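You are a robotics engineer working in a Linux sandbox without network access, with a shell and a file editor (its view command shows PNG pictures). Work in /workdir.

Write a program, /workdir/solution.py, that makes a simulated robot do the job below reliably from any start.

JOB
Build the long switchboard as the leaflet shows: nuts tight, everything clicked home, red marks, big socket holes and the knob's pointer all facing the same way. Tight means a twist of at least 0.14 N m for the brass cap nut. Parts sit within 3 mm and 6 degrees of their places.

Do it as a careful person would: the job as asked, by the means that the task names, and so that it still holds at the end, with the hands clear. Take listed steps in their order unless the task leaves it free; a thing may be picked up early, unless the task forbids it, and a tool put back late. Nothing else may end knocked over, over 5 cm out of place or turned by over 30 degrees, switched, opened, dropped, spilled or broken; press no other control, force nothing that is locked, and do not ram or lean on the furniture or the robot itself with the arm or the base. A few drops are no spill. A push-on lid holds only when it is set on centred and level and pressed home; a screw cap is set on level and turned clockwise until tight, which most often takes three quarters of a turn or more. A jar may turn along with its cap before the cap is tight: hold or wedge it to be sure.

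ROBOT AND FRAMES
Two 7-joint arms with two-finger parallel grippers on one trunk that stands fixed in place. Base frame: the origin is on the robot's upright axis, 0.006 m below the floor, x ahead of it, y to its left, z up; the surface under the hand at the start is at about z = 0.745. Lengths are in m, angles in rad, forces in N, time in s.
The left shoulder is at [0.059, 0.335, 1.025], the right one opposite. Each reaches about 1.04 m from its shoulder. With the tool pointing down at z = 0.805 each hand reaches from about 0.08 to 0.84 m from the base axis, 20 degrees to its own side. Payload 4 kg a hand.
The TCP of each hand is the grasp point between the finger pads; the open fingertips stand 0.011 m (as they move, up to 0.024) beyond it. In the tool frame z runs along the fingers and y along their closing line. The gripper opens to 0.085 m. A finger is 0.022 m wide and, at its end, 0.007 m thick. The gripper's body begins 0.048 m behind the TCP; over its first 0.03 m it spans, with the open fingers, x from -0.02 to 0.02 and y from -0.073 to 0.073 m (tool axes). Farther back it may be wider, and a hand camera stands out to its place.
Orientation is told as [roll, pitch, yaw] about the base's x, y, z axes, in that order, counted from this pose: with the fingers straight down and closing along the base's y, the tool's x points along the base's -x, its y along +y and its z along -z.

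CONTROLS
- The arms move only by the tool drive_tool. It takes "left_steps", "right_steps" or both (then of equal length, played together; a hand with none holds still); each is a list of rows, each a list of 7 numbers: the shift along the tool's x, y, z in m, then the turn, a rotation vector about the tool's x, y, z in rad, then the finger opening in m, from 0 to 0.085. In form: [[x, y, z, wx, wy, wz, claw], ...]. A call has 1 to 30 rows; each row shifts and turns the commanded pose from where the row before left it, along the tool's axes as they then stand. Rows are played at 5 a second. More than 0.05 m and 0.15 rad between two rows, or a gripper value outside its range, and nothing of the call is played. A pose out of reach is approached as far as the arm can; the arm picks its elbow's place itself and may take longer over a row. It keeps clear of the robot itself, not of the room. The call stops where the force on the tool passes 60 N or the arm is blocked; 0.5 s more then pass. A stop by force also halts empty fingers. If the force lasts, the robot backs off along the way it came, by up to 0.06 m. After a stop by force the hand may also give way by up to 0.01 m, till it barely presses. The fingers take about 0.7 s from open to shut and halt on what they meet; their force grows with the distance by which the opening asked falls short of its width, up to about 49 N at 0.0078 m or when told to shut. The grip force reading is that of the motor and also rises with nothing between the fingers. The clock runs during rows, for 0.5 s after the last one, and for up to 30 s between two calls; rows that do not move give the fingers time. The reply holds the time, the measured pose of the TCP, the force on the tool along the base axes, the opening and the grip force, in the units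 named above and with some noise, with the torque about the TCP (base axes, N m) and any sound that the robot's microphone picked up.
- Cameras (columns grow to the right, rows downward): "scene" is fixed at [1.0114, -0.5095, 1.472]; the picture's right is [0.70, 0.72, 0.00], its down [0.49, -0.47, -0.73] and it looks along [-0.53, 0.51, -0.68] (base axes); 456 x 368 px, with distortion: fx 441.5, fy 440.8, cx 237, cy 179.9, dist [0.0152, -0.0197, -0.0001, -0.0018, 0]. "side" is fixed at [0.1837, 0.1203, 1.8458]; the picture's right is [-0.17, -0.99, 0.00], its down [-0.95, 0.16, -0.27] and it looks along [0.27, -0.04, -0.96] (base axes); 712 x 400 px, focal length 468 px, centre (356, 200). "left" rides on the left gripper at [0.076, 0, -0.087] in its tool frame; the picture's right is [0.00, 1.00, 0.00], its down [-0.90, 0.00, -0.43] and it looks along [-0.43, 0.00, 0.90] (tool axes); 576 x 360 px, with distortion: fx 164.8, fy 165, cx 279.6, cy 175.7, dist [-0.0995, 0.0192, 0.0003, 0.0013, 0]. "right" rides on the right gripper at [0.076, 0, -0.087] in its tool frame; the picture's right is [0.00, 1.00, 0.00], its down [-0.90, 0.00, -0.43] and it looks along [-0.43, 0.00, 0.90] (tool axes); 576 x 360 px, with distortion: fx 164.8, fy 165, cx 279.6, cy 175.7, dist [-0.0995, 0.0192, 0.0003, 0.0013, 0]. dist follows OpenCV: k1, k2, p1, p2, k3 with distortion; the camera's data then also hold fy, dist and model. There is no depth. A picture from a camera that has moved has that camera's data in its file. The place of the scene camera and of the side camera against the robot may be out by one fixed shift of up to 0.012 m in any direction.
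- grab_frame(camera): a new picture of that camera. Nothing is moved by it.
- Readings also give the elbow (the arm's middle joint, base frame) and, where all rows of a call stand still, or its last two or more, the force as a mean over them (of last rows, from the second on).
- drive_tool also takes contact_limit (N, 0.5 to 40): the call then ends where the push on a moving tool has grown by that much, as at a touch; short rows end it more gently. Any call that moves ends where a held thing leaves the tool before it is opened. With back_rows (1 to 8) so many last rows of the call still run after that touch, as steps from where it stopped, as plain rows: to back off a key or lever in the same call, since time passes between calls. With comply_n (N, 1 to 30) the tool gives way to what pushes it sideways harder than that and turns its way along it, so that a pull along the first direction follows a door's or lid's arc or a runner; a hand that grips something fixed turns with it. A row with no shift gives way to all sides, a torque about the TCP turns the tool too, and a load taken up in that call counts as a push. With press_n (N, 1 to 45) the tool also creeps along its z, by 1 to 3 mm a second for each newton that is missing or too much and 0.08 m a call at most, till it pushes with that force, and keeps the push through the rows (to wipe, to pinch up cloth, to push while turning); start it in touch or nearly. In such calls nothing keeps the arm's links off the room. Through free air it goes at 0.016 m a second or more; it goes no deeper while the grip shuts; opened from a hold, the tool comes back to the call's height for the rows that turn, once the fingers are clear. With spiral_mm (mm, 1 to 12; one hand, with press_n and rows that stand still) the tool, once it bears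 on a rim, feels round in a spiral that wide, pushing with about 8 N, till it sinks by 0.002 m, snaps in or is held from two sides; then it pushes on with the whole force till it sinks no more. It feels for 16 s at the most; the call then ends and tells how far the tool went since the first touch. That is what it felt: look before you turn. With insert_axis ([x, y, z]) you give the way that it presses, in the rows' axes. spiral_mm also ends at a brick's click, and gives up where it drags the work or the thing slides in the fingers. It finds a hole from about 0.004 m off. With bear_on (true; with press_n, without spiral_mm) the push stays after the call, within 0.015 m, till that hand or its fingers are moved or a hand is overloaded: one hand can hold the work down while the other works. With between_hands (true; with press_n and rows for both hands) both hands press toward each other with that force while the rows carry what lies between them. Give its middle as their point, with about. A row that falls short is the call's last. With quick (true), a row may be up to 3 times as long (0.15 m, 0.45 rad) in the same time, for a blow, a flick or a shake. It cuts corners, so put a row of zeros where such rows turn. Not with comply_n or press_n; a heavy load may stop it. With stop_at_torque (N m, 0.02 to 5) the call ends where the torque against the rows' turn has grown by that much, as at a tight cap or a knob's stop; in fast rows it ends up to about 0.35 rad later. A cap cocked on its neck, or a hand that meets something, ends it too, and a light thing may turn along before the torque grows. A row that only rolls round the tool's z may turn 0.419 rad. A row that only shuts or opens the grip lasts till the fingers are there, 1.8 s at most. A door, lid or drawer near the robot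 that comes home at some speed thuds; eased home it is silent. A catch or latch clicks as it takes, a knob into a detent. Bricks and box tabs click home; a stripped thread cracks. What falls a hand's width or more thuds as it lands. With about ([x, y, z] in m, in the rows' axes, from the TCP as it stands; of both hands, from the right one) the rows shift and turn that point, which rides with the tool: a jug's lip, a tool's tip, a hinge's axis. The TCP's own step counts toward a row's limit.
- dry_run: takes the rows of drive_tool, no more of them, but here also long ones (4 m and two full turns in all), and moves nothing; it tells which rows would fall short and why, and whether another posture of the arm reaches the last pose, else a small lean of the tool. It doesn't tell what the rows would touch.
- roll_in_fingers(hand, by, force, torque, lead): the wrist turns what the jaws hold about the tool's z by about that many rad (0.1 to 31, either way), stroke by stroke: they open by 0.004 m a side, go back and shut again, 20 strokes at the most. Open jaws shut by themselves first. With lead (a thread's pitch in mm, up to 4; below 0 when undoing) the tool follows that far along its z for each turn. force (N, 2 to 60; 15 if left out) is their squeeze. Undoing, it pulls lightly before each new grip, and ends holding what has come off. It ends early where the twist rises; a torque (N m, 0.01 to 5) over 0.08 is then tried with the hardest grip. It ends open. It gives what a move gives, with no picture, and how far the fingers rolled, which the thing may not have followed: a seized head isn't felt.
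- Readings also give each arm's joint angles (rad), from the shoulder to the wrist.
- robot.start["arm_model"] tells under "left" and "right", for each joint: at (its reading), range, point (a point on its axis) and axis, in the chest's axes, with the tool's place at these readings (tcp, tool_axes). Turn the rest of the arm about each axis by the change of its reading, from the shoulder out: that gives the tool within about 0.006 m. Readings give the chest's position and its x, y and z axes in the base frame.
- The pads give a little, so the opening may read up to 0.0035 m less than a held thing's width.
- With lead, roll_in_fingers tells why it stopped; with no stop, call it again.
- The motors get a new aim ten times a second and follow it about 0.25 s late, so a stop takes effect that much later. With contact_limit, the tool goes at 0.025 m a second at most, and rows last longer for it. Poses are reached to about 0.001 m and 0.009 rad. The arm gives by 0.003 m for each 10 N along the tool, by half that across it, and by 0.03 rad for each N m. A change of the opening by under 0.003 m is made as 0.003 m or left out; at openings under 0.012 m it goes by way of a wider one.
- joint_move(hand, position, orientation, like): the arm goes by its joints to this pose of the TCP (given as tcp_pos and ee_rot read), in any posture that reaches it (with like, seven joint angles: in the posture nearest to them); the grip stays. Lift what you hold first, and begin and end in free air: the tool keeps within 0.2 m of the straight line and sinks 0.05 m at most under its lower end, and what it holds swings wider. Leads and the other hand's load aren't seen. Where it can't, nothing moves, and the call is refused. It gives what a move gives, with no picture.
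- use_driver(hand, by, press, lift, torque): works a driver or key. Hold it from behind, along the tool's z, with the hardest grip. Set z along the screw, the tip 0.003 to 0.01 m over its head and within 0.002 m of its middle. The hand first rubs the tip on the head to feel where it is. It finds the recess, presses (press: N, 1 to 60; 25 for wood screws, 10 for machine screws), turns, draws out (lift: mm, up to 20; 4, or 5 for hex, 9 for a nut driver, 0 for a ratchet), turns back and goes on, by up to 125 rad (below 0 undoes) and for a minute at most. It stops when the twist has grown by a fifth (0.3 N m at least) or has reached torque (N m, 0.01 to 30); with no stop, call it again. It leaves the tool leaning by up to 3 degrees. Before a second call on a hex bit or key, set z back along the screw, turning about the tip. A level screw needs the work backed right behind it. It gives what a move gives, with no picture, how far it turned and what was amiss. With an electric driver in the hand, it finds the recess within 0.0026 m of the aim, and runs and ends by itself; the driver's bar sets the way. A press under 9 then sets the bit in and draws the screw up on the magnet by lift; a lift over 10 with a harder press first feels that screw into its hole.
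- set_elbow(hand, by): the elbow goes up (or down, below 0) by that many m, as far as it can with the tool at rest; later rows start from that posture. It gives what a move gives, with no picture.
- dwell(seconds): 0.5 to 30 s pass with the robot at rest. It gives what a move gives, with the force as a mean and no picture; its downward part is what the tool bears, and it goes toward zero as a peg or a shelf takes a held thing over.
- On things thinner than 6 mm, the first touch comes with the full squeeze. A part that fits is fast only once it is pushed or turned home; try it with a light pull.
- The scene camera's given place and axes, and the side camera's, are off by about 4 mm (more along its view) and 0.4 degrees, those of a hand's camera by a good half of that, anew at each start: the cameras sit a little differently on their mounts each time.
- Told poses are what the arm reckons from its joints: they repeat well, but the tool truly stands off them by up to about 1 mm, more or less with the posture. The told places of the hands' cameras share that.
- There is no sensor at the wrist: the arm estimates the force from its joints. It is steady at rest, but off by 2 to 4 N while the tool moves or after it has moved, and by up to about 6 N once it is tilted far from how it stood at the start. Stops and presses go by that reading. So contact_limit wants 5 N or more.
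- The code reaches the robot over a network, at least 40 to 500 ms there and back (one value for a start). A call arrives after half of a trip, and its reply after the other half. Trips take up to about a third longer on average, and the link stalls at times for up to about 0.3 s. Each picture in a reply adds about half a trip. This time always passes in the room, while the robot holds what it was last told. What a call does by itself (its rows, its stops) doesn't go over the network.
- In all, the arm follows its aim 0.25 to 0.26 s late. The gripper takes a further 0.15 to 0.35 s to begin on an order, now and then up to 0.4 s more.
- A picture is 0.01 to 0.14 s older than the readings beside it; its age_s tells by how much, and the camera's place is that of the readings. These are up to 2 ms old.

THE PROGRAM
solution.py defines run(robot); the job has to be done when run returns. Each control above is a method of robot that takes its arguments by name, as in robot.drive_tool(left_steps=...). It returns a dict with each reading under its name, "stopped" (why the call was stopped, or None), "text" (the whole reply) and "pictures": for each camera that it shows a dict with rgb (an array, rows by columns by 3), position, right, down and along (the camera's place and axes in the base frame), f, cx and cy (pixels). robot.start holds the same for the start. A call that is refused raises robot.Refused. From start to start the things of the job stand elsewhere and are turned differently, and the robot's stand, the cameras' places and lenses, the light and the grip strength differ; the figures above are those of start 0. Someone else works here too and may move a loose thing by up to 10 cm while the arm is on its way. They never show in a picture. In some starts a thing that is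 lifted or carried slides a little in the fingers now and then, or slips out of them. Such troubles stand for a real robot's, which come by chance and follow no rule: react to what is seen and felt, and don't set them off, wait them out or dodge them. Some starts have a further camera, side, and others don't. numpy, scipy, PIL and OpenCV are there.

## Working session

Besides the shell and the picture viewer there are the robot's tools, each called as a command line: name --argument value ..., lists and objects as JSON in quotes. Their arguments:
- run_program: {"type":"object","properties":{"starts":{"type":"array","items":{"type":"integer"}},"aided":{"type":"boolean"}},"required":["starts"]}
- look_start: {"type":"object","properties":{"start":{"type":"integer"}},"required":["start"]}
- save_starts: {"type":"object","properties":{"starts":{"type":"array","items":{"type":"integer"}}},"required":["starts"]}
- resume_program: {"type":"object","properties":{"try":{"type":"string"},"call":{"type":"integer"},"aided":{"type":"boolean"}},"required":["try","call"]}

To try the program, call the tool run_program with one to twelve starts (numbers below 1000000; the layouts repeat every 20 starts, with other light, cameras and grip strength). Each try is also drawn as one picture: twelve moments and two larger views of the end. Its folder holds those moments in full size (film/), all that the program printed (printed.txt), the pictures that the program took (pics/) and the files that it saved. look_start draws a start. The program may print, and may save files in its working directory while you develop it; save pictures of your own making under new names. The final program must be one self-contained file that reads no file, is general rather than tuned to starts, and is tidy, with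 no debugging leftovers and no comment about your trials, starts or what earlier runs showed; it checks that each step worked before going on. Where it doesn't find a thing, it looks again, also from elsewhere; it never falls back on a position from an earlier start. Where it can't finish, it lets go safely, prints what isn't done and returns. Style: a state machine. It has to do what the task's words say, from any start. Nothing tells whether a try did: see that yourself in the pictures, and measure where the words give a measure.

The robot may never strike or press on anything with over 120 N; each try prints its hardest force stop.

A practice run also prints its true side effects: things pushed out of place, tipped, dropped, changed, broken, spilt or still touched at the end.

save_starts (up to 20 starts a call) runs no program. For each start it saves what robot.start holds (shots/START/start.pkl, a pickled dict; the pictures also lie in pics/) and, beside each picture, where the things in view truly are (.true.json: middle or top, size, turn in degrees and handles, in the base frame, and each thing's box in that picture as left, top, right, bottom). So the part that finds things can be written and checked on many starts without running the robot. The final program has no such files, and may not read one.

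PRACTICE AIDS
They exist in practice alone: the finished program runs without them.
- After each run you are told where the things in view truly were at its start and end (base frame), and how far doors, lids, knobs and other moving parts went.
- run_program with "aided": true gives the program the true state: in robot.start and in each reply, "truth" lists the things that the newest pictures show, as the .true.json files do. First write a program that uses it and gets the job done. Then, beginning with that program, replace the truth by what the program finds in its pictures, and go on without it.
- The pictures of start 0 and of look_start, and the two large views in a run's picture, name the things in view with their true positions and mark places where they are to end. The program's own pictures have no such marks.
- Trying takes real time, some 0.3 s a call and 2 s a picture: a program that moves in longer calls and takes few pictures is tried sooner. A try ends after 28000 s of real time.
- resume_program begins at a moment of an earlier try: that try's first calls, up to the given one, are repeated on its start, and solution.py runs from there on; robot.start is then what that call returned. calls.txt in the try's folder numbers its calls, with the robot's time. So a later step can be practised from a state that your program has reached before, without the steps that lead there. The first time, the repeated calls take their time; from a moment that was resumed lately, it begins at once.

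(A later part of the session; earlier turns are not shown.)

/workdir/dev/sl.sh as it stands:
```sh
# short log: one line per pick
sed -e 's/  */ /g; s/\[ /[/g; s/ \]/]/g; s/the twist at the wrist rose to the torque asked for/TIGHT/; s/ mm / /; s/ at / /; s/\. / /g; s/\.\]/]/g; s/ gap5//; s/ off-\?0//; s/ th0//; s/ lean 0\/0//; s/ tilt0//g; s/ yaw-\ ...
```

run_program --starts '[4,0,10,17,5,14]' --aided true

```text
start 4: the program ran to its end; ended at 164 s after 115 calls; force stops 0; side effects: none; picture: runs/026_start4/film.png
truly, at the start (base frame, m): long cover plate middle [0.455, 0.02, 0.767], turned -94.0 degrees; brass cap nut middle [0.626, -0.321, 0.748], turned -107.0 degrees; brass cap nut middle [0.35, -0.227, 0.748], turned 144.0 degrees; clip-in socket middle [0.546, -0.209, 0.764], turned -94.0 degrees; clip-in socket middle [0.342, -0.293, 0.751], turned -92.0 degrees; clip-in switch middle [0.653, 0.306, 0.752], turned -174.0 degrees; clip-in switch middle [0.662, 0.217, 0.75], turned 148.0 degrees; clip-in switch middle [0.579, 0.283, 0.766], turned -94.0 degrees; clip-in switch middle [0.575, 0.231, 0.766], turned -94.0 degrees; clip-in switch middle [0.443, 0.307, 0.765], turned -168.0 degrees; fuse holder middle [0.503, 0.44, 0.751], turned -79.0 degrees; pilot lamp module middle [0.433, 0.464, 0.752], turned -147.0 degrees; fan speed module middle [0.492, -0.342, 0.769], turned -36.0 degrees; fuse carrier middle [0.353, -0.162, 0.748], turned 172.0 degrees; fan speed knob middle [0.635, -0.235, 0.749], turned -130.0 degrees; long varnished back box middle [0.561, 0.013, 0.781], turned -94.0 degrees
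truly, at the end (base frame, m): long cover plate middle [0.481, 0.015, 0.767], turned -94.0 degrees; brass cap nut middle [0.626, -0.321, 0.748], turned -107.0 degrees; brass cap nut middle [0.35, -0.227, 0.748], turned 144.0 degrees; clip-in socket middle [0.546, -0.209, 0.764], turned -94.0 degrees; clip-in socket middle [0.342, -0.293, 0.751], turned -92.0 degrees; clip-in switch middle [0.653, 0.306, 0.752], turned -174.0 degrees; clip-in switch middle [0.662, 0.217, 0.75], turned 148.0 degrees; clip-in switch middle [0.579, 0.283, 0.766], turned -94.0 degrees; clip-in switch middle [0.575, 0.231, 0.766], turned -94.0 degrees; clip-in switch middle [0.443, 0.307, 0.765], turned -168.0 degrees; fuse holder middle [0.503, 0.44, 0.751], turned -79.0 degrees; pilot lamp module middle [0.433, 0.464, 0.752], turned -147.0 degrees; fan speed module middle [0.492, -0.342, 0.769], turned -36.0 degrees; fuse carrier middle [0.353, -0.162, 0.748], turned 172.0 degrees; fan speed knob middle [0.635, -0.235, 0.749], turned -130.0 degrees; yellow link plug middle [0.514, -0.493, 0.746], turned 90.0 degrees
plate at +0 mm, INSERT: it slipped out of the fingers
plate at +0 mm, CHOOSE: there is no way to take it
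plate at +0 mm, CHOOSE: there is no way to take it
plate at +0 mm, CHOOSE: there is no way to take it
plate at +0 mm, CHOOSE: there is no way to take it
plate at +0 mm, CHOOSE: there is no way to take it
plate at +0 mm, CHOOSE: there is no way to take it
plate at +0 mm, CHOOSE: there is no way to take it
Not done: plate at +0 mm, nut at +163 mm, nut at -163 mm, socket at -34 mm, socket at +56 mm, switch at -90 mm, switch at -68 mm, switch at +0 mm, switch at +22 mm, switch at +90 mm, holder at -135 mm, lamp at -112 mm, fan at +124 mm, knob at +124 mm, carrier at -135 mm.

start 0: the program ran to its end; ended at 209 s after 112 calls; force stops 0; side effects: none; picture: runs/026_start0/film.png
truly, at the start (base frame, m): long cover plate middle [0.468, 0.011, 0.772], turned -85.0 degrees; brass cap nut middle [0.428, -0.356, 0.764], turned -80.0 degrees; brass cap nut middle [0.499, -0.259, 0.764], turned -59.0 degrees; clip-in socket middle [0.596, -0.209, 0.769], turned -85.0 degrees; clip-in socket middle [0.684, -0.247, 0.756], turned -88.0 degrees; clip-in switch middle [0.643, 0.302, 0.757], turned 118.0 degrees; clip-in switch middle [0.633, 0.397, 0.757], turned -106.0 degrees; clip-in switch middle [0.553, 0.297, 0.771], turned -85.0 degrees; clip-in switch middle [0.558, 0.244, 0.771], turned -85.0 degrees; clip-in switch middle [0.38, 0.179, 0.769], turned -159.0 degrees; fuse holder middle [0.42, 0.473, 0.756], turned 136.0 degrees; pilot lamp module middle [0.486, 0.415, 0.769], turned 87.0 degrees; fan speed module middle [0.487, -0.426, 0.768], turned -84.0 degrees; fuse carrier middle [0.367, 0.062, 0.756], turned -160.0 degrees; fan speed knob middle [0.385, -0.267, 0.753], turned 111.0 degrees; long varnished back box middle [0.577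, 0.02, 0.786], turned -85.0 degrees
truly, at the end (base frame, m): long cover plate middle [0.502, 0.014, 0.772], turned -85.0 degrees; brass cap nut middle [0.428, -0.356, 0.764], turned -80.0 degrees; brass cap nut middle [0.499, -0.259, 0.764], turned -59.0 degrees; clip-in socket middle [0.596, -0.209, 0.769], turned -85.0 degrees; clip-in socket middle [0.684, -0.247, 0.756], turned -88.0 degrees; clip-in switch middle [0.643, 0.302, 0.757], turned 118.0 degrees; clip-in switch middle [0.633, 0.397, 0.757], turned -106.0 degrees; clip-in switch middle [0.553, 0.297, 0.771], turned -85.0 degrees; clip-in switch middle [0.558, 0.244, 0.771], turned -85.0 degrees; clip-in switch middle [0.38, 0.179, 0.769], turned -159.0 degrees; fuse holder middle [0.42, 0.473, 0.756], turned 136.0 degrees; pilot lamp module middle [0.486, 0.415, 0.769], turned 87.0 degrees; fan speed module middle [0.487, -0.426, 0.768], turned -84.0 degrees; fuse carrier middle [0.367, 0.062, 0.756], turned -159.0 degrees; fan speed knob middle [0.385, -0.267, 0.753], turned 111.0 degrees; yellow link plug middle [0.558, 0.518, 0.75], turned 104.0 degrees
plate at +0 mm, INSERT: it slipped out of the fingers
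plate at +0 mm, CHOOSE: there is no way to take it
plate at +0 mm, CHOOSE: there is no way to take it
plate at +0 mm, CHOOSE: there is no way to take it
plate at +0 mm, CHOOSE: there is no way to take it
plate at +0 mm, CHOOSE: there is no way to take it
plate at +0 mm, CHOOSE: there is no way to take it
plate at +0 mm, CHOOSE: there is no way to take it
Not done: plate at +0 mm, nut at +163 mm, nut at -163 mm, socket at -34 mm, socket at +56 mm, switch at -90 mm, switch at -68 mm, switch at +0 mm, switch at +22 mm, switch at +90 mm, holder at -135 mm, lamp at -112 mm, fan at +124 mm, knob at +124 mm, carrier at -135 mm.

start 10: the program ran to its end; ended at 180 s after 115 calls; force stops 0; side effects: none; picture: runs/026_start10/film.png
truly, at the start (base frame, m): long cover plate middle [0.609, 0.005, 0.761], turned -84.0 degrees; brass cap nut middle [0.614, -0.32, 0.753], turned -50.0 degrees; brass cap nut middle [0.543, -0.364, 0.741], turned -165.0 degrees; clip-in socket middle [0.739, -0.21, 0.758], turned -84.0 degrees; clip-in socket middle [0.841, -0.346, 0.745], turned 35.0 degrees; clip-in switch middle [0.772, 0.363, 0.754], turned 95.0 degrees; clip-in switch middle [0.683, 0.364, 0.759], turned 99.0 degrees; clip-in switch middle [0.775, 0.225, 0.746], turned -158.0 degrees; clip-in switch middle [0.692, 0.271, 0.759], turned -105.0 degrees; clip-in switch middle [0.581, 0.327, 0.759], turned -41.0 degrees; fuse holder middle [0.671, 0.472, 0.745], turned -11.0 degrees; pilot lamp module middle [0.754, 0.445, 0.746], turned 76.0 degrees; fan speed module middle [0.753, -0.36, 0.764], turned -84.0 degrees; fuse carrier middle [0.515, -0.009, 0.741], turned 158.0 degrees; fan speed knob middle [0.653, -0.399, 0.754], turned 71.0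 degrees; switchboard kit board middle [0.657, 0.009, 0.749], turned -84.0 degrees
truly, at the end (base frame, m): long cover plate middle [0.64, 0.012, 0.761], turned -84.0 degrees; brass cap nut middle [0.614, -0.32, 0.753], turned -50.0 degrees; brass cap nut middle [0.543, -0.364, 0.741], turned -165.0 degrees; clip-in socket middle [0.739, -0.21, 0.758], turned -84.0 degrees; clip-in socket middle [0.841, -0.346, 0.745], turned 35.0 degrees; clip-in switch middle [0.772, 0.363, 0.754], turned 95.0 degrees; clip-in switch middle [0.683, 0.364, 0.759], turned 99.0 degrees; clip-in switch middle [0.775, 0.225, 0.746], turned -158.0 degrees; clip-in switch middle [0.692, 0.271, 0.759], turned -105.0 degrees; clip-in switch middle [0.581, 0.327, 0.759], turned -41.0 degrees; fuse holder middle [0.671, 0.472, 0.745], turned -11.0 degrees; pilot lamp module middle [0.754, 0.445, 0.746], turned 76.0 degrees; fan speed module middle [0.753, -0.36, 0.764], turned -84.0 degrees; fuse carrier middle [0.515, -0.009, 0.741], turned 158.0 degrees; fan speed knob middle [0.653, -0.399, 0.754], turned 71.0 degrees; yellow link plug middle [0.673, 0.569, 0.739], turned 137.0 degrees
plate at +0 mm, INSERT: it slipped out of the fingers
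plate at +0 mm, CHOOSE: there is no way to take it
plate at +0 mm, CHOOSE: there is no way to take it
plate at +0 mm, CHOOSE: there is no way to take it
plate at +0 mm, CHOOSE: there is no way to take it
plate at +0 mm, CHOOSE: there is no way to take it
plate at +0 mm, CHOOSE: there is no way to take it
plate at +0 mm, CHOOSE: there is no way to take it
Not done: plate at +0 mm, nut at +163 mm, nut at -163 mm, socket at -34 mm, socket at +56 mm, switch at -90 mm, switch at -68 mm, switch at +0 mm, switch at +22 mm, switch at +90 mm, holder at -135 mm, lamp at -112 mm, fan at +124 mm, knob at +124 mm, carrier at -135 mm.

start 17: the program ran to its end; ended at 177 s after 116 calls; force stops 0; side effects: none; picture: runs/026_start17/film.png
truly, at the start (base frame, m): long cover plate middle [0.468, -0.098, 0.77], turned -94.0 degrees; brass cap nut middle [0.473, -0.519, 0.75], turned 110.0 degrees; brass cap nut middle [0.394, -0.409, 0.762], turned 53.0 degrees; clip-in socket middle [0.559, -0.328, 0.767], turned -94.0 degrees; clip-in socket middle [0.446, -0.335, 0.765], turned -29.0 degrees; clip-in switch middle [0.59, 0.131, 0.768], turned 52.0 degrees; clip-in switch middle [0.679, 0.261, 0.755], turned 120.0 degrees; clip-in switch middle [0.673, 0.186, 0.755], turned 41.0 degrees; clip-in switch middle [0.652, -0.102, 0.755], turned -149.0 degrees; clip-in switch middle [0.485, 0.328, 0.755], turned 81.0 degrees; fuse holder middle [0.405, 0.34, 0.753], turned -161.0 degrees; pilot lamp module middle [0.599, 0.333, 0.755], turned -63.0 degrees; fan speed module middle [0.55, -0.475, 0.773], turned -94.0 degrees; fuse carrier middle [0.586, -0.542, 0.75], turned 58.0 degrees; fan speed knob middle [0.655, -0.35, 0.751], turned -83.0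 degrees; long varnished back box middle [0.574, -0.105, 0.784], turned -94.0 degrees
truly, at the end (base frame, m): long cover plate middle [0.482, -0.099, 0.77], turned -94.0 degrees; brass cap nut middle [0.473, -0.519, 0.75], turned 110.0 degrees; brass cap nut middle [0.394, -0.409, 0.762], turned 53.0 degrees; clip-in socket middle [0.559, -0.328, 0.767], turned -94.0 degrees; clip-in socket middle [0.446, -0.335, 0.765], turned -29.0 degrees; clip-in switch middle [0.59, 0.131, 0.768], turned 52.0 degrees; clip-in switch middle [0.679, 0.261, 0.755], turned 120.0 degrees; clip-in switch middle [0.673, 0.186, 0.755], turned 41.0 degrees; clip-in switch middle [0.652, -0.102, 0.755], turned -149.0 degrees; clip-in switch middle [0.485, 0.328, 0.755], turned 81.0 degrees; fuse holder middle [0.405, 0.34, 0.753], turned -161.0 degrees; pilot lamp module middle [0.599, 0.333, 0.755], turned -63.0 degrees; fan speed module middle [0.55, -0.475, 0.773], turned -94.0 degrees; fuse carrier middle [0.586, -0.542, 0.75], turned 58.0 degrees; fan speed knob middle [0.655, -0.35, 0.751], turned -83.0 degrees; yellow link plug middle [0.559, -0.594, 0.749], turned 36.0 degrees
plate at +0 mm, INSERT: it slipped out of the fingers
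plate at +0 mm, CHOOSE: there is no way to take it
plate at +0 mm, CHOOSE: there is no way to take it
plate at +0 mm, CHOOSE: there is no way to take it
plate at +0 mm, CHOOSE: there is no way to take it
plate at +0 mm, CHOOSE: there is no way to take it
plate at +0 mm, CHOOSE: there is no way to take it
plate at +0 mm, CHOOSE: there is no way to take it
Not done: plate at +0 mm, nut at +163 mm, nut at -163 mm, socket at -34 mm, socket at +56 mm, switch at -90 mm, switch at -68 mm, switch at +0 mm, switch at +22 mm, switch at +90 mm, holder at -135 mm, lamp at -112 mm, fan at +124 mm, knob at +124 mm, carrier at -135 mm.

start 5: the program ran to its end; ended at 224 s after 172 calls; force stops 0; side effects: none; picture: runs/026_start5/film.png
truly, at the start (base frame, m): long cover plate middle [0.465, 0.073, 0.775], turned -89.0 degrees; brass cap nut middle [0.671, -0.202, 0.755], turned -59.0 degrees; brass cap nut middle [0.574, -0.231, 0.767], turned 4.0 degrees; clip-in socket middle [0.623, -0.143, 0.771], turned -105.0 degrees; clip-in socket middle [0.628, -0.345, 0.759], turned 102.0 degrees; clip-in switch middle [0.563, 0.446, 0.773], turned -89.0 degrees; clip-in switch middle [0.564, 0.395, 0.773], turned 91.0 degrees; clip-in switch middle [0.645, 0.446, 0.76], turned -151.0 degrees; clip-in switch middle [0.619, 0.348, 0.771], turned -119.0 degrees; clip-in switch middle [0.42, 0.379, 0.771], turned -3.0 degrees; fuse holder middle [0.343, 0.222, 0.759], turned 2.0 degrees; pilot lamp module middle [0.452, 0.53, 0.76], turned 11.0 degrees; fan speed module middle [0.452, -0.324, 0.776], turned -27.0 degrees; fuse carrier middle [0.398, -0.149, 0.767], turned -131.0 degrees; fan speed knob middle [0.381, -0.193, 0.761], turned 83.0 degrees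; switchboard kit board middle [0.512, 0.074, 0.763], turned -89.0 degrees
truly, at the end (base frame, m): long cover plate middle [0.521, 0.075, 0.789], turned -89.0 degrees; brass cap nut middle [0.671, -0.202, 0.755], turned -59.0 degrees; brass cap nut middle [0.574, -0.231, 0.767], turned 4.0 degrees; clip-in socket middle [0.623, -0.143, 0.771], turned -105.0 degrees; clip-in socket middle [0.628, -0.345, 0.759], turned 102.0 degrees; clip-in switch middle [0.563, 0.446, 0.773], turned -89.0 degrees; clip-in switch middle [0.564, 0.395, 0.773], turned 91.0 degrees; clip-in switch middle [0.645, 0.446, 0.76], turned -151.0 degrees; clip-in switch middle [0.619, 0.348, 0.771], turned -119.0 degrees; clip-in switch middle [0.42, 0.379, 0.771], turned -3.0 degrees; fuse holder middle [0.343, 0.222, 0.759], turned 2.0 degrees; pilot lamp module middle [0.452, 0.53, 0.76], turned 11.0 degrees; fan speed module middle [0.452, -0.324, 0.776], turned -27.0 degrees; fuse carrier middle [0.398, -0.149, 0.767], turned -129.0 degrees; fan speed knob middle [0.381, -0.193, 0.761], turned 83.0 degrees; yellow link plug middle [0.555, 0.583, 0.754], turned 118.0 degrees
plate at +0 mm, INSERT: it slipped out of the fingers
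plate at +0 mm, LOCATE: the plate is not in sight
plate at +0 mm, LOCATE: the plate is not in sight
plate at +0 mm, LOCATE: the plate is not in sight
plate at +0 mm, LOCATE: the plate is not in sight
plate at +0 mm, LOCATE: the plate is not in sight
plate at +0 mm, LOCATE: the plate is not in sight
plate at +0 mm, LOCATE: the plate is not in sight
Not done: plate at +0 mm, nut at +163 mm, nut at -163 mm, socket at -34 mm, socket at +56 mm, switch at -90 mm, switch at -68 mm, switch at +0 mm, switch at +22 mm, switch at +90 mm, holder at -135 mm, lamp at -112 mm, fan at +124 mm, knob at +124 mm, carrier at -135 mm.

start 14: the program ran to its end; ended at 174 s after 127 calls; force stops 0; side effects: none; picture: runs/026_start14/film.png
truly, at the start (base frame, m): long cover plate middle [0.357, 0.071, 0.763], turned -86.0 degrees; brass cap nut middle [0.291, -0.229, 0.744], turned -134.0 degrees; brass cap nut middle [0.428, -0.288, 0.755], turned -109.0 degrees; clip-in socket middle [0.478, -0.144, 0.76], turned -86.0 degrees; clip-in socket middle [0.34, -0.338, 0.758], turned 161.0 degrees; clip-in switch middle [0.555, 0.37, 0.748], turned 2.0 degrees; clip-in switch middle [0.471, 0.454, 0.76], turned 7.0 degrees; clip-in switch middle [0.527, 0.478, 0.748], turned 125.0 degrees; clip-in switch middle [0.533, 0.165, 0.748], turned 167.0 degrees; clip-in switch middle [0.23, 0.283, 0.746], turned -166.0 degrees; fuse holder middle [0.292, 0.505, 0.747], turned -142.0 degrees; pilot lamp module middle [0.392, 0.543, 0.748], turned -10.0 degrees; fan speed module middle [0.548, -0.342, 0.757], turned 10.0 degrees; fuse carrier middle [0.28, -0.119, 0.749], turned -120.0 degrees; fan speed knob middle [0.481, -0.231, 0.756], turned -131.0 degrees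; switchboard leaflet middle [0.673, 0.204, 0.872], turned -87.0 degrees
truly, at the end (base frame, m): long cover plate middle [0.464, 0.078, 0.793], turned -86.0 degrees; brass cap nut middle [0.291, -0.229, 0.744], turned -134.0 degrees; brass cap nut middle [0.428, -0.288, 0.755], turned -109.0 degrees; clip-in socket middle [0.478, -0.144, 0.76], turned -86.0 degrees; clip-in socket middle [0.34, -0.338, 0.758], turned 161.0 degrees; clip-in switch middle [0.555, 0.37, 0.748], turned 2.0 degrees; clip-in switch middle [0.471, 0.454, 0.76], turned 7.0 degrees; clip-in switch middle [0.527, 0.478, 0.748], turned 125.0 degrees; clip-in switch middle [0.533, 0.165, 0.748], turned 167.0 degrees; clip-in switch middle [0.23, 0.283, 0.746], turned -166.0 degrees; fuse holder middle [0.292, 0.505, 0.747], turned -142.0 degrees; pilot lamp module middle [0.392, 0.543, 0.748], turned -10.0 degrees; fan speed module middle [0.548, -0.342, 0.757], turned 9.0 degrees; fuse carrier middle [0.28, -0.119, 0.749], turned -120.0 degrees; fan speed knob middle [0.481, -0.231, 0.756], turned -131.0 degrees; long varnished back box middle [0.464, 0.078, 0.777], turned -86.0 degrees
plate at +0 mm, INSERT: it slipped out of the fingers
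```

```bash
cd /workdir && for s in 4 0 10 17 5 14; do echo == $s; sh dev/sl.sh 026_start$s | tail -n +4 | cut -c1-260 | head -4; done
```

```text
== 4
@74 115s plate +0 [-0 -110 -30] sc0 l FIT c3 w74 d6 <[-0.1 0.3 -0.4]>|!! INSERT @93 it slipped out of the fingers|!! CHOOSE @97 there is no way to take it|!! CHOOSE @99 there is no way to take it|!! CHOOSE @101 there is no way to take it|!! CHOOSE @103 there i
@111 164s FINISH k0.966 missing 0 cpu 23 MB 226 ['plate +0 mm', 'nut at +163 mm', 'nut at -163 mm', 'socket at -34 mm', 'socket at +56 mm', 'switch at -90 mm', 'switch at -68 mm', 'switch at +0 mm', 'switch at +22 mm', 'switch at +90 mm', 'holder at -135 mm', 
== 0
@74 150s plate +0 [0 -110 -29] sc0 l FIT c4 w76 gap4 d6 <[0.6 -1 0.1]>|!! INSERT @91 it slipped out of the fingers|!! CHOOSE @95 there is no way to take it|!! CHOOSE @97 there is no way to take it|!! CHOOSE @99 there is no way to take it|!! CHOOSE @101 there i
@109 209s FINISH k0.995 missing 0 cpu 22 MB 231 ['plate +0 mm', 'nut at +163 mm', 'nut at -163 mm', 'socket at -34 mm', 'socket at +56 mm', 'switch at -90 mm', 'switch at -68 mm', 'switch at +0 mm', 'switch at +22 mm', 'switch at +90 mm', 'holder at -135 mm', 
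== 10
@74 126s plate +0 [0 -109 -29] sc0 l FIT c8 w75 d4 th15 lean 15/15 <[-0.1 -0.5 -0.4]>|!! INSERT @93 it slipped out of the fingers|!! CHOOSE @97 there is no way to take it|!! CHOOSE @99 there is no way to take it|!! CHOOSE @101 there is no way to take it|!! CHO
@111 179s FINISH k0.983 missing 0 cpu 22 MB 230 ['plate +0 mm', 'nut at +163 mm', 'nut at -163 mm', 'socket at -34 mm', 'socket at +56 mm', 'switch at -90 mm', 'switch at -68 mm', 'switch at +0 mm', 'switch at +22 mm', 'switch at +90 mm', 'holder at -135 mm', 
== 17
@76 129s plate +0 [0 -109 -29] sc0 r FIT c2 w74 d6 <[0.9 -0.2 0.1] yaw-1>|!! INSERT @96 it slipped out of the fingers|!! CHOOSE @100 there is no way to take it|!! CHOOSE @102 there is no way to take it|!! CHOOSE @104 there is no way to take it|!! CHOOSE @106 t
@114 177s FINISH k0.966 missing 0 cpu 22 MB 230 ['plate +0 mm', 'nut at +163 mm', 'nut at -163 mm', 'socket at -34 mm', 'socket at +56 mm', 'switch at -90 mm', 'switch at -68 mm', 'switch at +0 mm', 'switch at +22 mm', 'switch at +90 mm', 'holder at -135 mm', 
== 5
@77 125s plate +0 [-1 -110 -29] sc0 l FIT c3 w73 d6 <[-0.1 0.1 0.1]>|!! INSERT @96 it slipped out of the fingers|!! LOCATE @100 the plate is not in sight
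@100 159s plate +0 !! not found|!! LOCATE @110 the plate is not in sight
@110 168s plate +0 !! not found|!! LOCATE @120 the plate is not in sight
@120 177s plate +0 !! not found|!! LOCATE @130 the plate is not in sight
== 14
@76 112s plate +0 [-0 -111 -29] sc0 l FIT c3 w74 d6 <[0.1 -0.3 0.2]>|!! INSERT @95 it slipped out of the fingers
@99 145s plate +0 [-0 -91 -30] sc0 l FIT c19 w74 gap3 d6 <[0.4 -0.1 -0.2]>|hold <[0.4 -1 -0.1] yaw0 tilt1>|in 1.0|
```

```bash
cd /workdir && ls src dev && wc -l src/*.py && cat dev/cfg.json
```

```text
dev:
cal.pkl
calib.py
calls.py
cfg.json
cl.sh
data.py
e1.py
e2.py
e3.py
e4.py
e5.py
e6.py
e7.py
e8.py
e9.py
ed.py
h1.py
harness.py
ins.py
k1.py
k2.py
kin.py
lg.sh
mk.sh
mock.py
off.py
p1.py
p2.py
r1.py
r10.py
r11.py
r2.py
r3.py
r4.py
r5.py
r6.py
r7.py
r8.py
r9.py
resume.json
show.py
sl.sh
tr.sh
truth.py
w1.py
x2.py
xlib.py

src:
00_head.py
05_hand_shape.py
10_camera.py
15_edges.py
20_arms.py
30_board.py
35_shapes.py
40_bench.py
45_recognise.py
50_stock.py
55_grasps.py
60_skills.py
70_builder.py
    90 src/00_head.py
    60 src/05_hand_shape.py
   102 src/10_camera.py
   121 src/15_edges.py
   294 src/20_arms.py
    75 src/30_board.py
   169 src/35_shapes.py
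   160 src/40_bench.py
   200 src/45_recognise.py
   125 src/50_stock.py
   240 src/55_grasps.py
   175 src/60_skills.py
   405 src/70_builder.py
  2216 total
{"drop":{"plate":1},"until":"nut"}
```

```bash
cd /workdir && cat src/70_builder.py
```

```text
# ---------------------------------------------------------------------------
# The state machine
# ---------------------------------------------------------------------------

MOST_SETBACKS, MOST_STOPOVERS = 8, 10
SLIGHTLY, ANYHOW = [0.003] * 3 + [1e-5, 1e-5, 0.01], [0.004] * 3 + [0.004, 0.004, 0.03]


class State(Enum):
    FIND_KIT = auto()
    CALIBRATE = auto()
    SURVEY = auto()
    CHOOSE = auto()
    LOCATE = auto()
    PICK = auto()
    SET_DOWN = auto()
    ALIGN = auto()
    INSERT = auto()
    FASTEN = auto()
    RECOVER = auto()
    REVISIT = auto()
    FINISH = auto()
    DONE = auto()


@dataclass(eq=False)
class Job:
    """A part to fit: its kind, where its top belongs (mm from the middle of the plate's top), and what it goes on.

    Once it was left in its seat, seated counts how many more times it is felt for there before it is sought elsewhere.
    """
    kind: str
    x: float
    z: float
    needs: str = "plate"
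    stopovers: int = 0
    setbacks: float = 0
    seated: int = 0

    def __str__(self):
        return f"{self.kind} at {self.x:+.0f} mm"


def leaflet():
    """The jobs in the leaflet's order."""
    slot = dict(SLOTS)
    return [Job("plate", 0, 0, "box"), Job("nut", STUD_X, 13.7), Job("nut", -STUD_X, 13.7),
            *(Job(kind, x, FLANGE) for step in ("socket", "switch", "holder", "lamp", "fan")
              for kind, x in SLOTS if kind == step),
            Job("knob", slot["fan"], 22, "fan"), Job("carrier", slot["holder"], 17.3, "holder")]


class Builder:
    """Each state is a method of the same name that returns the next state or raises a Setback."""

    def __init__(self, robot):
        self.rig = Rig(robot)
        self.views = [View(arm.camera, robot.start["pictures"][arm.name], arm.width) for arm in self.rig.arms]
        self.jobs, self.failed = leaflet(), []
        self.plate, self.scale = None, 1.0
        self.bench = self.stock = None
        self.surveys = self.sought_in_vain = 0
        self.plan = self.hold = None

    def run(self):
        state = State.FIND_KIT
        while state is not State.DONE:
            state = self.step(state)

    def step(self, state):
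        try:
            return getattr(self, state.name.lower())()
        except Setback as setback:
            print(f"{self.job}, {state.name}: {setback}")
            self.job.setbacks += 1
            if isinstance(setback, Astray) and self.job.seated:
                self.job.seated -= 1
            return State.RECOVER if self.job.setbacks < MOST_SETBACKS + 3 else State.FINISH

    # ---- what the states share ----

    @property
    def job(self):
        return self.jobs[0]

    @property
    def arm(self):
        return self.plan.arm

    @property
    def seat(self):
        if self.job.kind == "plate":
            return self.bench.pose(0, 0, PLATE_THICKNESS)
        return self.plate @ Pose(np.array([self.job.x, 0, self.job.z]) * MM * self.scale)

    @property
    def seated_tool(self):
        """Where the tool is when the held part is in its seat, turned the way that was planned."""
        seat = min(equivalent_seats(self.seat, self.job.kind), key=lambda pose: pose.gap(self.plan.goal)[1])
        return seat @ self.hold.inverse

    def terrain(self, without=None):
        return Terrain(self.bench, self.stock.obstacles(without))

    def best_plan(self, parts):
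        fee = 10 + 4 * self.job.stopovers
        plans = [Planner(self.rig.arms, self.terrain(part), part, self.seat, fee).best() for part in parts]
        if not any(plans):
            for arm in self.rig.arms:
                arm.shunned.clear()
            for part in parts:
                self.stock.forget(part)
            raise Setback("there is no way to take it")
        return min(filter(None, plans), key=lambda plan: plan.cost)

    def park(self, arm):
        goal = parking_pose(arm)
        if arm.pose.gap(goal)[0] > 0.02:
            arm.untangle()
            arm.rise_clear()
            arm.opening = WIDE_OPEN
            arm.go(goal, quick=True)

    def make_room_for(self, arm):
        self.park(next(other for other in self.rig.arms if other is not arm))
        arm.untangle()

    def travel(self, goal, opening):
        """Bring the empty hand over everything to a pose, changing its opening on the way."""
        up, *onward = self.terrain().route(self.arm, goal, np.vstack(hand_clouds(*sorted([self.arm.opening, opening]))))
        self.arm.go(up)
        self.arm.grip(opening)
        self.arm.go(*onward, quick=True)
        self.arm.raise_elbow()

    def carry(self, goal):
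        cloud = np.vstack([*hand_clouds(*[self.plan.grasp.width] * 2), self.hold(self.plan.part.shape.cloud[::20])])
        self.arm.go(*self.terrain().route(self.arm, goal, cloud))
        self.arm.raise_elbow()
        if not self.arm.holding:
            raise Setback("it slipped out of the fingers")

    def porch(self, tool):
        """From the tool's pose at the seat, the pose in front of the box in which part and seat are both in view."""
        return tool.shifted(self.bench.box.R @ [0, -0.105, 0.04])

    def refit_plate(self, views, spread=SLIGHTLY):
        filled = [self.plate.inverse(part.pose.p)[0] / MM / self.scale for part in self.stock.fitted] if self.stock else []
        edges = sum((cutout for cutout, (_, x) in zip(CUTOUTS, SLOTS) if not np.isclose(x, filled, atol=10).any()), PLATE_RIM)
        plate, fit = refit(views, self.plate, self.scale, [(edges, BLUE)], spread)
        if fit.share > 0.35:
            self.plate = plate
        return fit.share > 0.35

    def seek_plate(self, arm):
        """Fit the plate where it was last seen, or else wherever it shows now."""
        for height in (0.17, 0.27):
            views = []
            for x in (-0.14, -0.03):
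                arm.go(camera_over(arm, self.bench.box, [x * arm.side, -0.05, height], 180 + 90 * arm.side),
                       quick=True, exact=False)
                views.append(arm.look())
            for guess in [self.plate] + [spot_plate(view, self.plate.p[2]) for view in views]:
                if guess:
                    self.plate = refit(views, guess, self.scale, [(PLATE_RIM, BLUE)], 3 * np.array(ANYHOW), (10, 8, 6, 3))[0]
                    if self.refit_plate(views, ANYHOW):
                        return
        raise Setback("the plate is not in sight")

    def check_plate(self):
        self.seek_plate(self.arm)
        holes = np.outer([-STUD_X, STUD_X], X) * MM * self.scale
        if np.linalg.norm(self.plate(holes) - self.seat(holes), axis=1).max() > 4 * MM:
            raise Astray("it does not lie flat on the box")
        self.plate = self.seat
        self.bench.mount_plate()

    def click_home(self):
        """Press until it clicks; a part that clicked on its way in must be felt to lie flush."""
        opening = ON_FLANGE_ENDS if self.job.kind in CUTOUT_SIZE else SHUT
        axes = centring_axes if self.job.kind == "knob" else touching_axes
        if not press_home(self.arm, self.seat, opening, axes, (0.18, 0.28, 0.1)[int(self.job.setbacks) % 3]):
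            if not self.rig.clicks or height_over_seat(self.arm, self.seat, self.plate, opening) > 0.7 * MM:
                raise Setback("it did not click home")

    # ---- the states ----

    def find_kit(self):
        for x, y in ((0.5, 0.25), (0.4, 0.4), (0.6, 0.2)):
            guesses = list(filter(None, (spot_plate(view, TABLE_HEIGHT + 0.028) for view in self.views)))
            if guesses:
                break
            self.rig.go({arm: Pose([x, y * arm.side, TABLE_HEIGHT + 0.3], pointing_down(180)) for arm in self.rig.arms})
            self.views = [arm.look() for arm in self.rig.arms]
        else:
            raise Setback("the kit is not in sight")
        self.rig.table = guesses[0]
        self.rig.go({arm: camera_over(arm, guesses[0], [-0.25 * arm.side, 0.03, 0.28], 180) for arm in self.rig.arms},
                    quick=True, exact=False)
        views, self.views = self.views + [arm.look() for arm in self.rig.arms], []
        self.plate, self.scale, _ = calibrate(views, guesses[0], 1.0, PLATE_RIM, (10, 10, 6, 4, 2))
        return State.CALIBRATE

    def calibrate(self):
        """Find how the cameras sit on the hands by looking at the plate and by touching it; then find the box."""
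        views = []
        for arm in self.rig.arms:
            self.make_room_for(arm)
            for x, y, z, turned, roll in ((-0.16, 0.06, 0.17, 90, 0), (-0.02, 0.1, 0.17, 90, 0), (-0.1, 0.08, 0.2, 0, -30),
                                          (0.13, 0.04, 0.18, -90, 0)):
                arm.go(camera_over(arm, self.plate, [x * arm.side, y, z], 180 + turned * arm.side, roll * arm.side),
                       quick=True, exact=False)
                views.append(arm.look())
        plate, scale, _ = calibrate(views, self.plate, self.scale, PLATE_RIM, (7, 7, 4, 2))
        self.plate, self.scale, fit = calibrate(views, plate, scale, PLATE_EDGES, (2, 1.5, 1.5))
        if fit.share < 0.5:
            raise Setback("the pictures of it do not agree")
        self.rig.table = box = self.plate @ Pose(-PLATE_ON_BATTENS * MM * self.scale)
        for arm in reversed(self.rig.arms):
            self.make_room_for(arm)
            batten = Pose(X * -BATTEN_X * arm.side * MM * self.scale)
            arm.go(Pose(self.plate(batten.p) + Z * 0.08, touching_axes(arm, self.plate @ batten)), quick=True)
            if not self.refit_plate([arm.look()]):
                raise Setback("it is not where it was")
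            height = touch(arm, self.plate @ batten, BESIDE_CUTOUTS, below=0.007)
            rise(arm, 0.07)
            if abs(height) > 4 * MM:
                raise Setback("touch and sight do not agree")
            arm.camera.mount = arm.camera.mount.shifted(-Z * height)
        box, fit = refit(views, box, self.scale, [(BOX_EDGES, ORANGE)], SLIGHTLY)
        if fit.share < 0.25:
            raise Setback("the box is not in sight")
        self.bench = Bench(box, self.scale)
        self.stock = Stock(self.bench, [job.kind for job in self.jobs[1:]])
        return State.SURVEY

    def survey(self):
        """Sweep both cameras over the bench, along another zigzag each time."""
        views = []
        for arm in self.rig.arms:
            self.park(arm)
        for step in range(9):
            y, z = (-0.13, 0.01)[(step + self.surveys) % 2], 0.125 + 0.03 * (self.job.kind != "plate")
            self.rig.go({arm: camera_over(arm, self.bench.box, [step / 16 - 0.25 - 0.28 * arm.side, y, z], 180 + 90 * arm.side)
                         for arm in self.rig.arms}, quick=True, exact=False)
            views += [arm.look() for arm in self.rig.arms]
        if not self.surveys:
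            self.bench.balance(views)
            self.bench.chart_surroundings(views)
        self.stock.update(views)
        self.surveys, self.sought_in_vain = self.surveys + 1, self.stock.missing
        return State.CHOOSE

    def choose(self):
        while self.jobs and (self.job.setbacks >= MOST_SETBACKS or self.job.stopovers >= MOST_STOPOVERS
                             or self.job.needs in [job.kind for job in self.failed]):
            self.failed.append(self.jobs.pop(0))
        if not self.jobs:
            return State.FINISH
        parts = [part for part in [Part(self.stock.shapes["plate"], self.plate), *self.stock.loose] if part.kind == self.job.kind]
        if not parts or self.stock.missing > self.sought_in_vain:
            self.job.setbacks += 2 * (not parts)
            return State.SURVEY
        self.plan = self.best_plan(parts)
        return State.LOCATE

    def locate(self):
        """Look closely at the chosen part and plan anew for how it lies now."""
        arm, part = self.arm, self.plan.part
        self.make_room_for(arm)
        if part.kind == "plate":
            self.seek_plate(arm)
            self.plan = self.best_plan([Part(part.shape, self.plate)])
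            return State.PICK
        views = []
        heading = np.degrees(heading_of(self.plan.pick.R)) + (0, 45, -45)[int(self.job.setbacks) % 3]
        for tool in viewpoints(arm, self.terrain(), part.centre, heading):
            self.travel(tool, WIDE_OPEN)
            views.append(arm.look())
        self.stock.forget(part)
        others = self.stock.loose
        self.stock.update(views, part.centre)
        found = [seen for seen in self.stock.loose if seen not in others and seen.kind == self.job.kind
                 and np.linalg.norm(seen.centre - part.centre) < 0.03]
        if not found:
            self.job.setbacks += 1
            return State.CHOOSE
        self.plan = self.best_plan(found)
        return State.PICK

    def pick(self):
        arm, plan = self.arm, self.plan
        self.make_room_for(arm)
        onward = [self.porch(plan.place)] * plan.fits + [plan.place.shifted(Z * 0.04), plan.place]
        beyond_reach = arm.first_out_of_reach([backed_off(plan.pick), plan.pick, plan.pick.shifted(Z * 0.05), *onward])
        if beyond_reach:
            arm.shunned.append(min(plan.pick, plan.place, key=beyond_reach.gap))
            self.job.setbacks += 0.2
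            self.plan = self.best_plan([plan.part])
            return State.PICK if self.job.setbacks < MOST_SETBACKS else State.CHOOSE
        self.travel(backed_off(plan.pick), plan.grasp.opening)
        self.hold = take(arm, plan)
        self.stock.forget(plan.part)
        return State.ALIGN if plan.fits else State.SET_DOWN

    def set_down(self):
        tool = self.plan.goal @ self.hold.inverse
        self.carry(tool.shifted(Z * 0.012))
        put_down(self.arm, tool, self.plan.grasp.opening)
        self.leave_at(self.plan.goal)
        self.job.stopovers += 1
        return State.CHOOSE

    def leave_at(self, pose):
        """Note that the part is out of the hand and about where it must be."""
        self.plan, self.hold = replace(self.plan, part=replace(self.plan.part, pose=pose)), None
        if self.job.kind == "plate":
            self.plate = pose
        else:
            self.stock.expect(self.plan.part)

    def align(self):
        """From in front of the box, see where the seat is now."""
        self.carry(self.porch(self.seated_tool))
        view = self.arm.look()
        if self.job.kind == "plate":
            held, _ = refit([view], view.tool @ self.hold, self.scale, [(PLATE_EDGES, BLUE)], SLIGHTLY)
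            self.hold = view.tool.inverse @ held
            self.bench.box, _ = refit([view], self.bench.box, self.scale, [(BOX_EDGES, ORANGE)], SLIGHTLY)
        elif not self.refit_plate([view]):
            self.seek_plate(self.arm)
            self.carry(self.porch(self.seated_tool))
            self.refit_plate([self.arm.look()])
        return State.INSERT

    def insert(self):
        tool = self.seated_tool
        self.carry(tool.shifted(Z * 0.022))
        self.rig.clicks = 0
        slide_in(self.arm, tool, ON_THE_RIM[self.job.kind] * MM)
        self.leave_at(tool @ self.hold)
        self.job.seated = 2
        let_go(self.arm, tool, self.plan.grasp.opening)
        return State.FASTEN

    def fasten(self):
        if self.job.kind == "plate":
            self.check_plate()
        else:
            if self.job.kind == "nut":
                screw_tight(self.arm, self.seat, self.plate, self.plan.grasp.width)
            else:
                self.click_home()
            self.stock.forget(self.plan.part)
            self.stock.fitted.append(self.plan.part)
        self.jobs.pop(0)
        for arm in self.rig.arms:
            arm.shunned.clear()
        return State.CHOOSE

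    def recover(self):
        """Put back what is held, get the hand clear, and look where the part has got to."""
        if not self.stock:
            for arm in self.rig.arms:
                self.park(arm)
                arm.camera.mount = arm.camera.told_mount
            return State.FIND_KIT
        if not self.plan:
            return State.CHOOSE
        arm = self.arm
        arm.drive(arm.rest(4))
        if self.hold and arm.holding:
            self.plan = replace(self.plan, goal=self.plan.part.pose)
            return State.SET_DOWN
        if self.hold:
            fallen = arm.pose @ self.hold
            spot = self.bench.local(fallen(self.plan.part.shape.centre))
            self.leave_at(fallen.shifted(Z * (self.bench.height[cells_under(spot)] + 10 - spot[2]) * MM))
        arm.grip(max(arm.opening, self.plan.grasp.opening))
        arm.go(backed_off(arm.pose), exact=False)
        if self.job.setbacks >= MOST_SETBACKS:
            return State.CHOOSE
        return State.REVISIT if self.job.seated else State.LOCATE if self.plan.part in self.stock.loose else State.CHOOSE

    def revisit(self):
        """See whether the plate has shifted, and come back over the part that was left in its seat."""
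        self.seek_plate(self.arm)
        self.travel(backed_off(self.plan.place), self.plan.grasp.opening)
        return State.FASTEN

    def finish(self):
        for arm in self.rig.arms:
            try:
                if arm.holding:
                    put_down(arm, arm.aim.shifted(-Z * 0.085), self.plan.grasp.opening)
                self.park(arm)
            except Setback as setback:
                print(f"The {arm.name} hand is not parked: {setback}")
        undone = self.failed + self.jobs
        print(f"Not done: {', '.join(map(str, undone))}." if undone else "The switchboard is built.")
        return State.DONE


def run(robot):
    Builder(robot).run()
```

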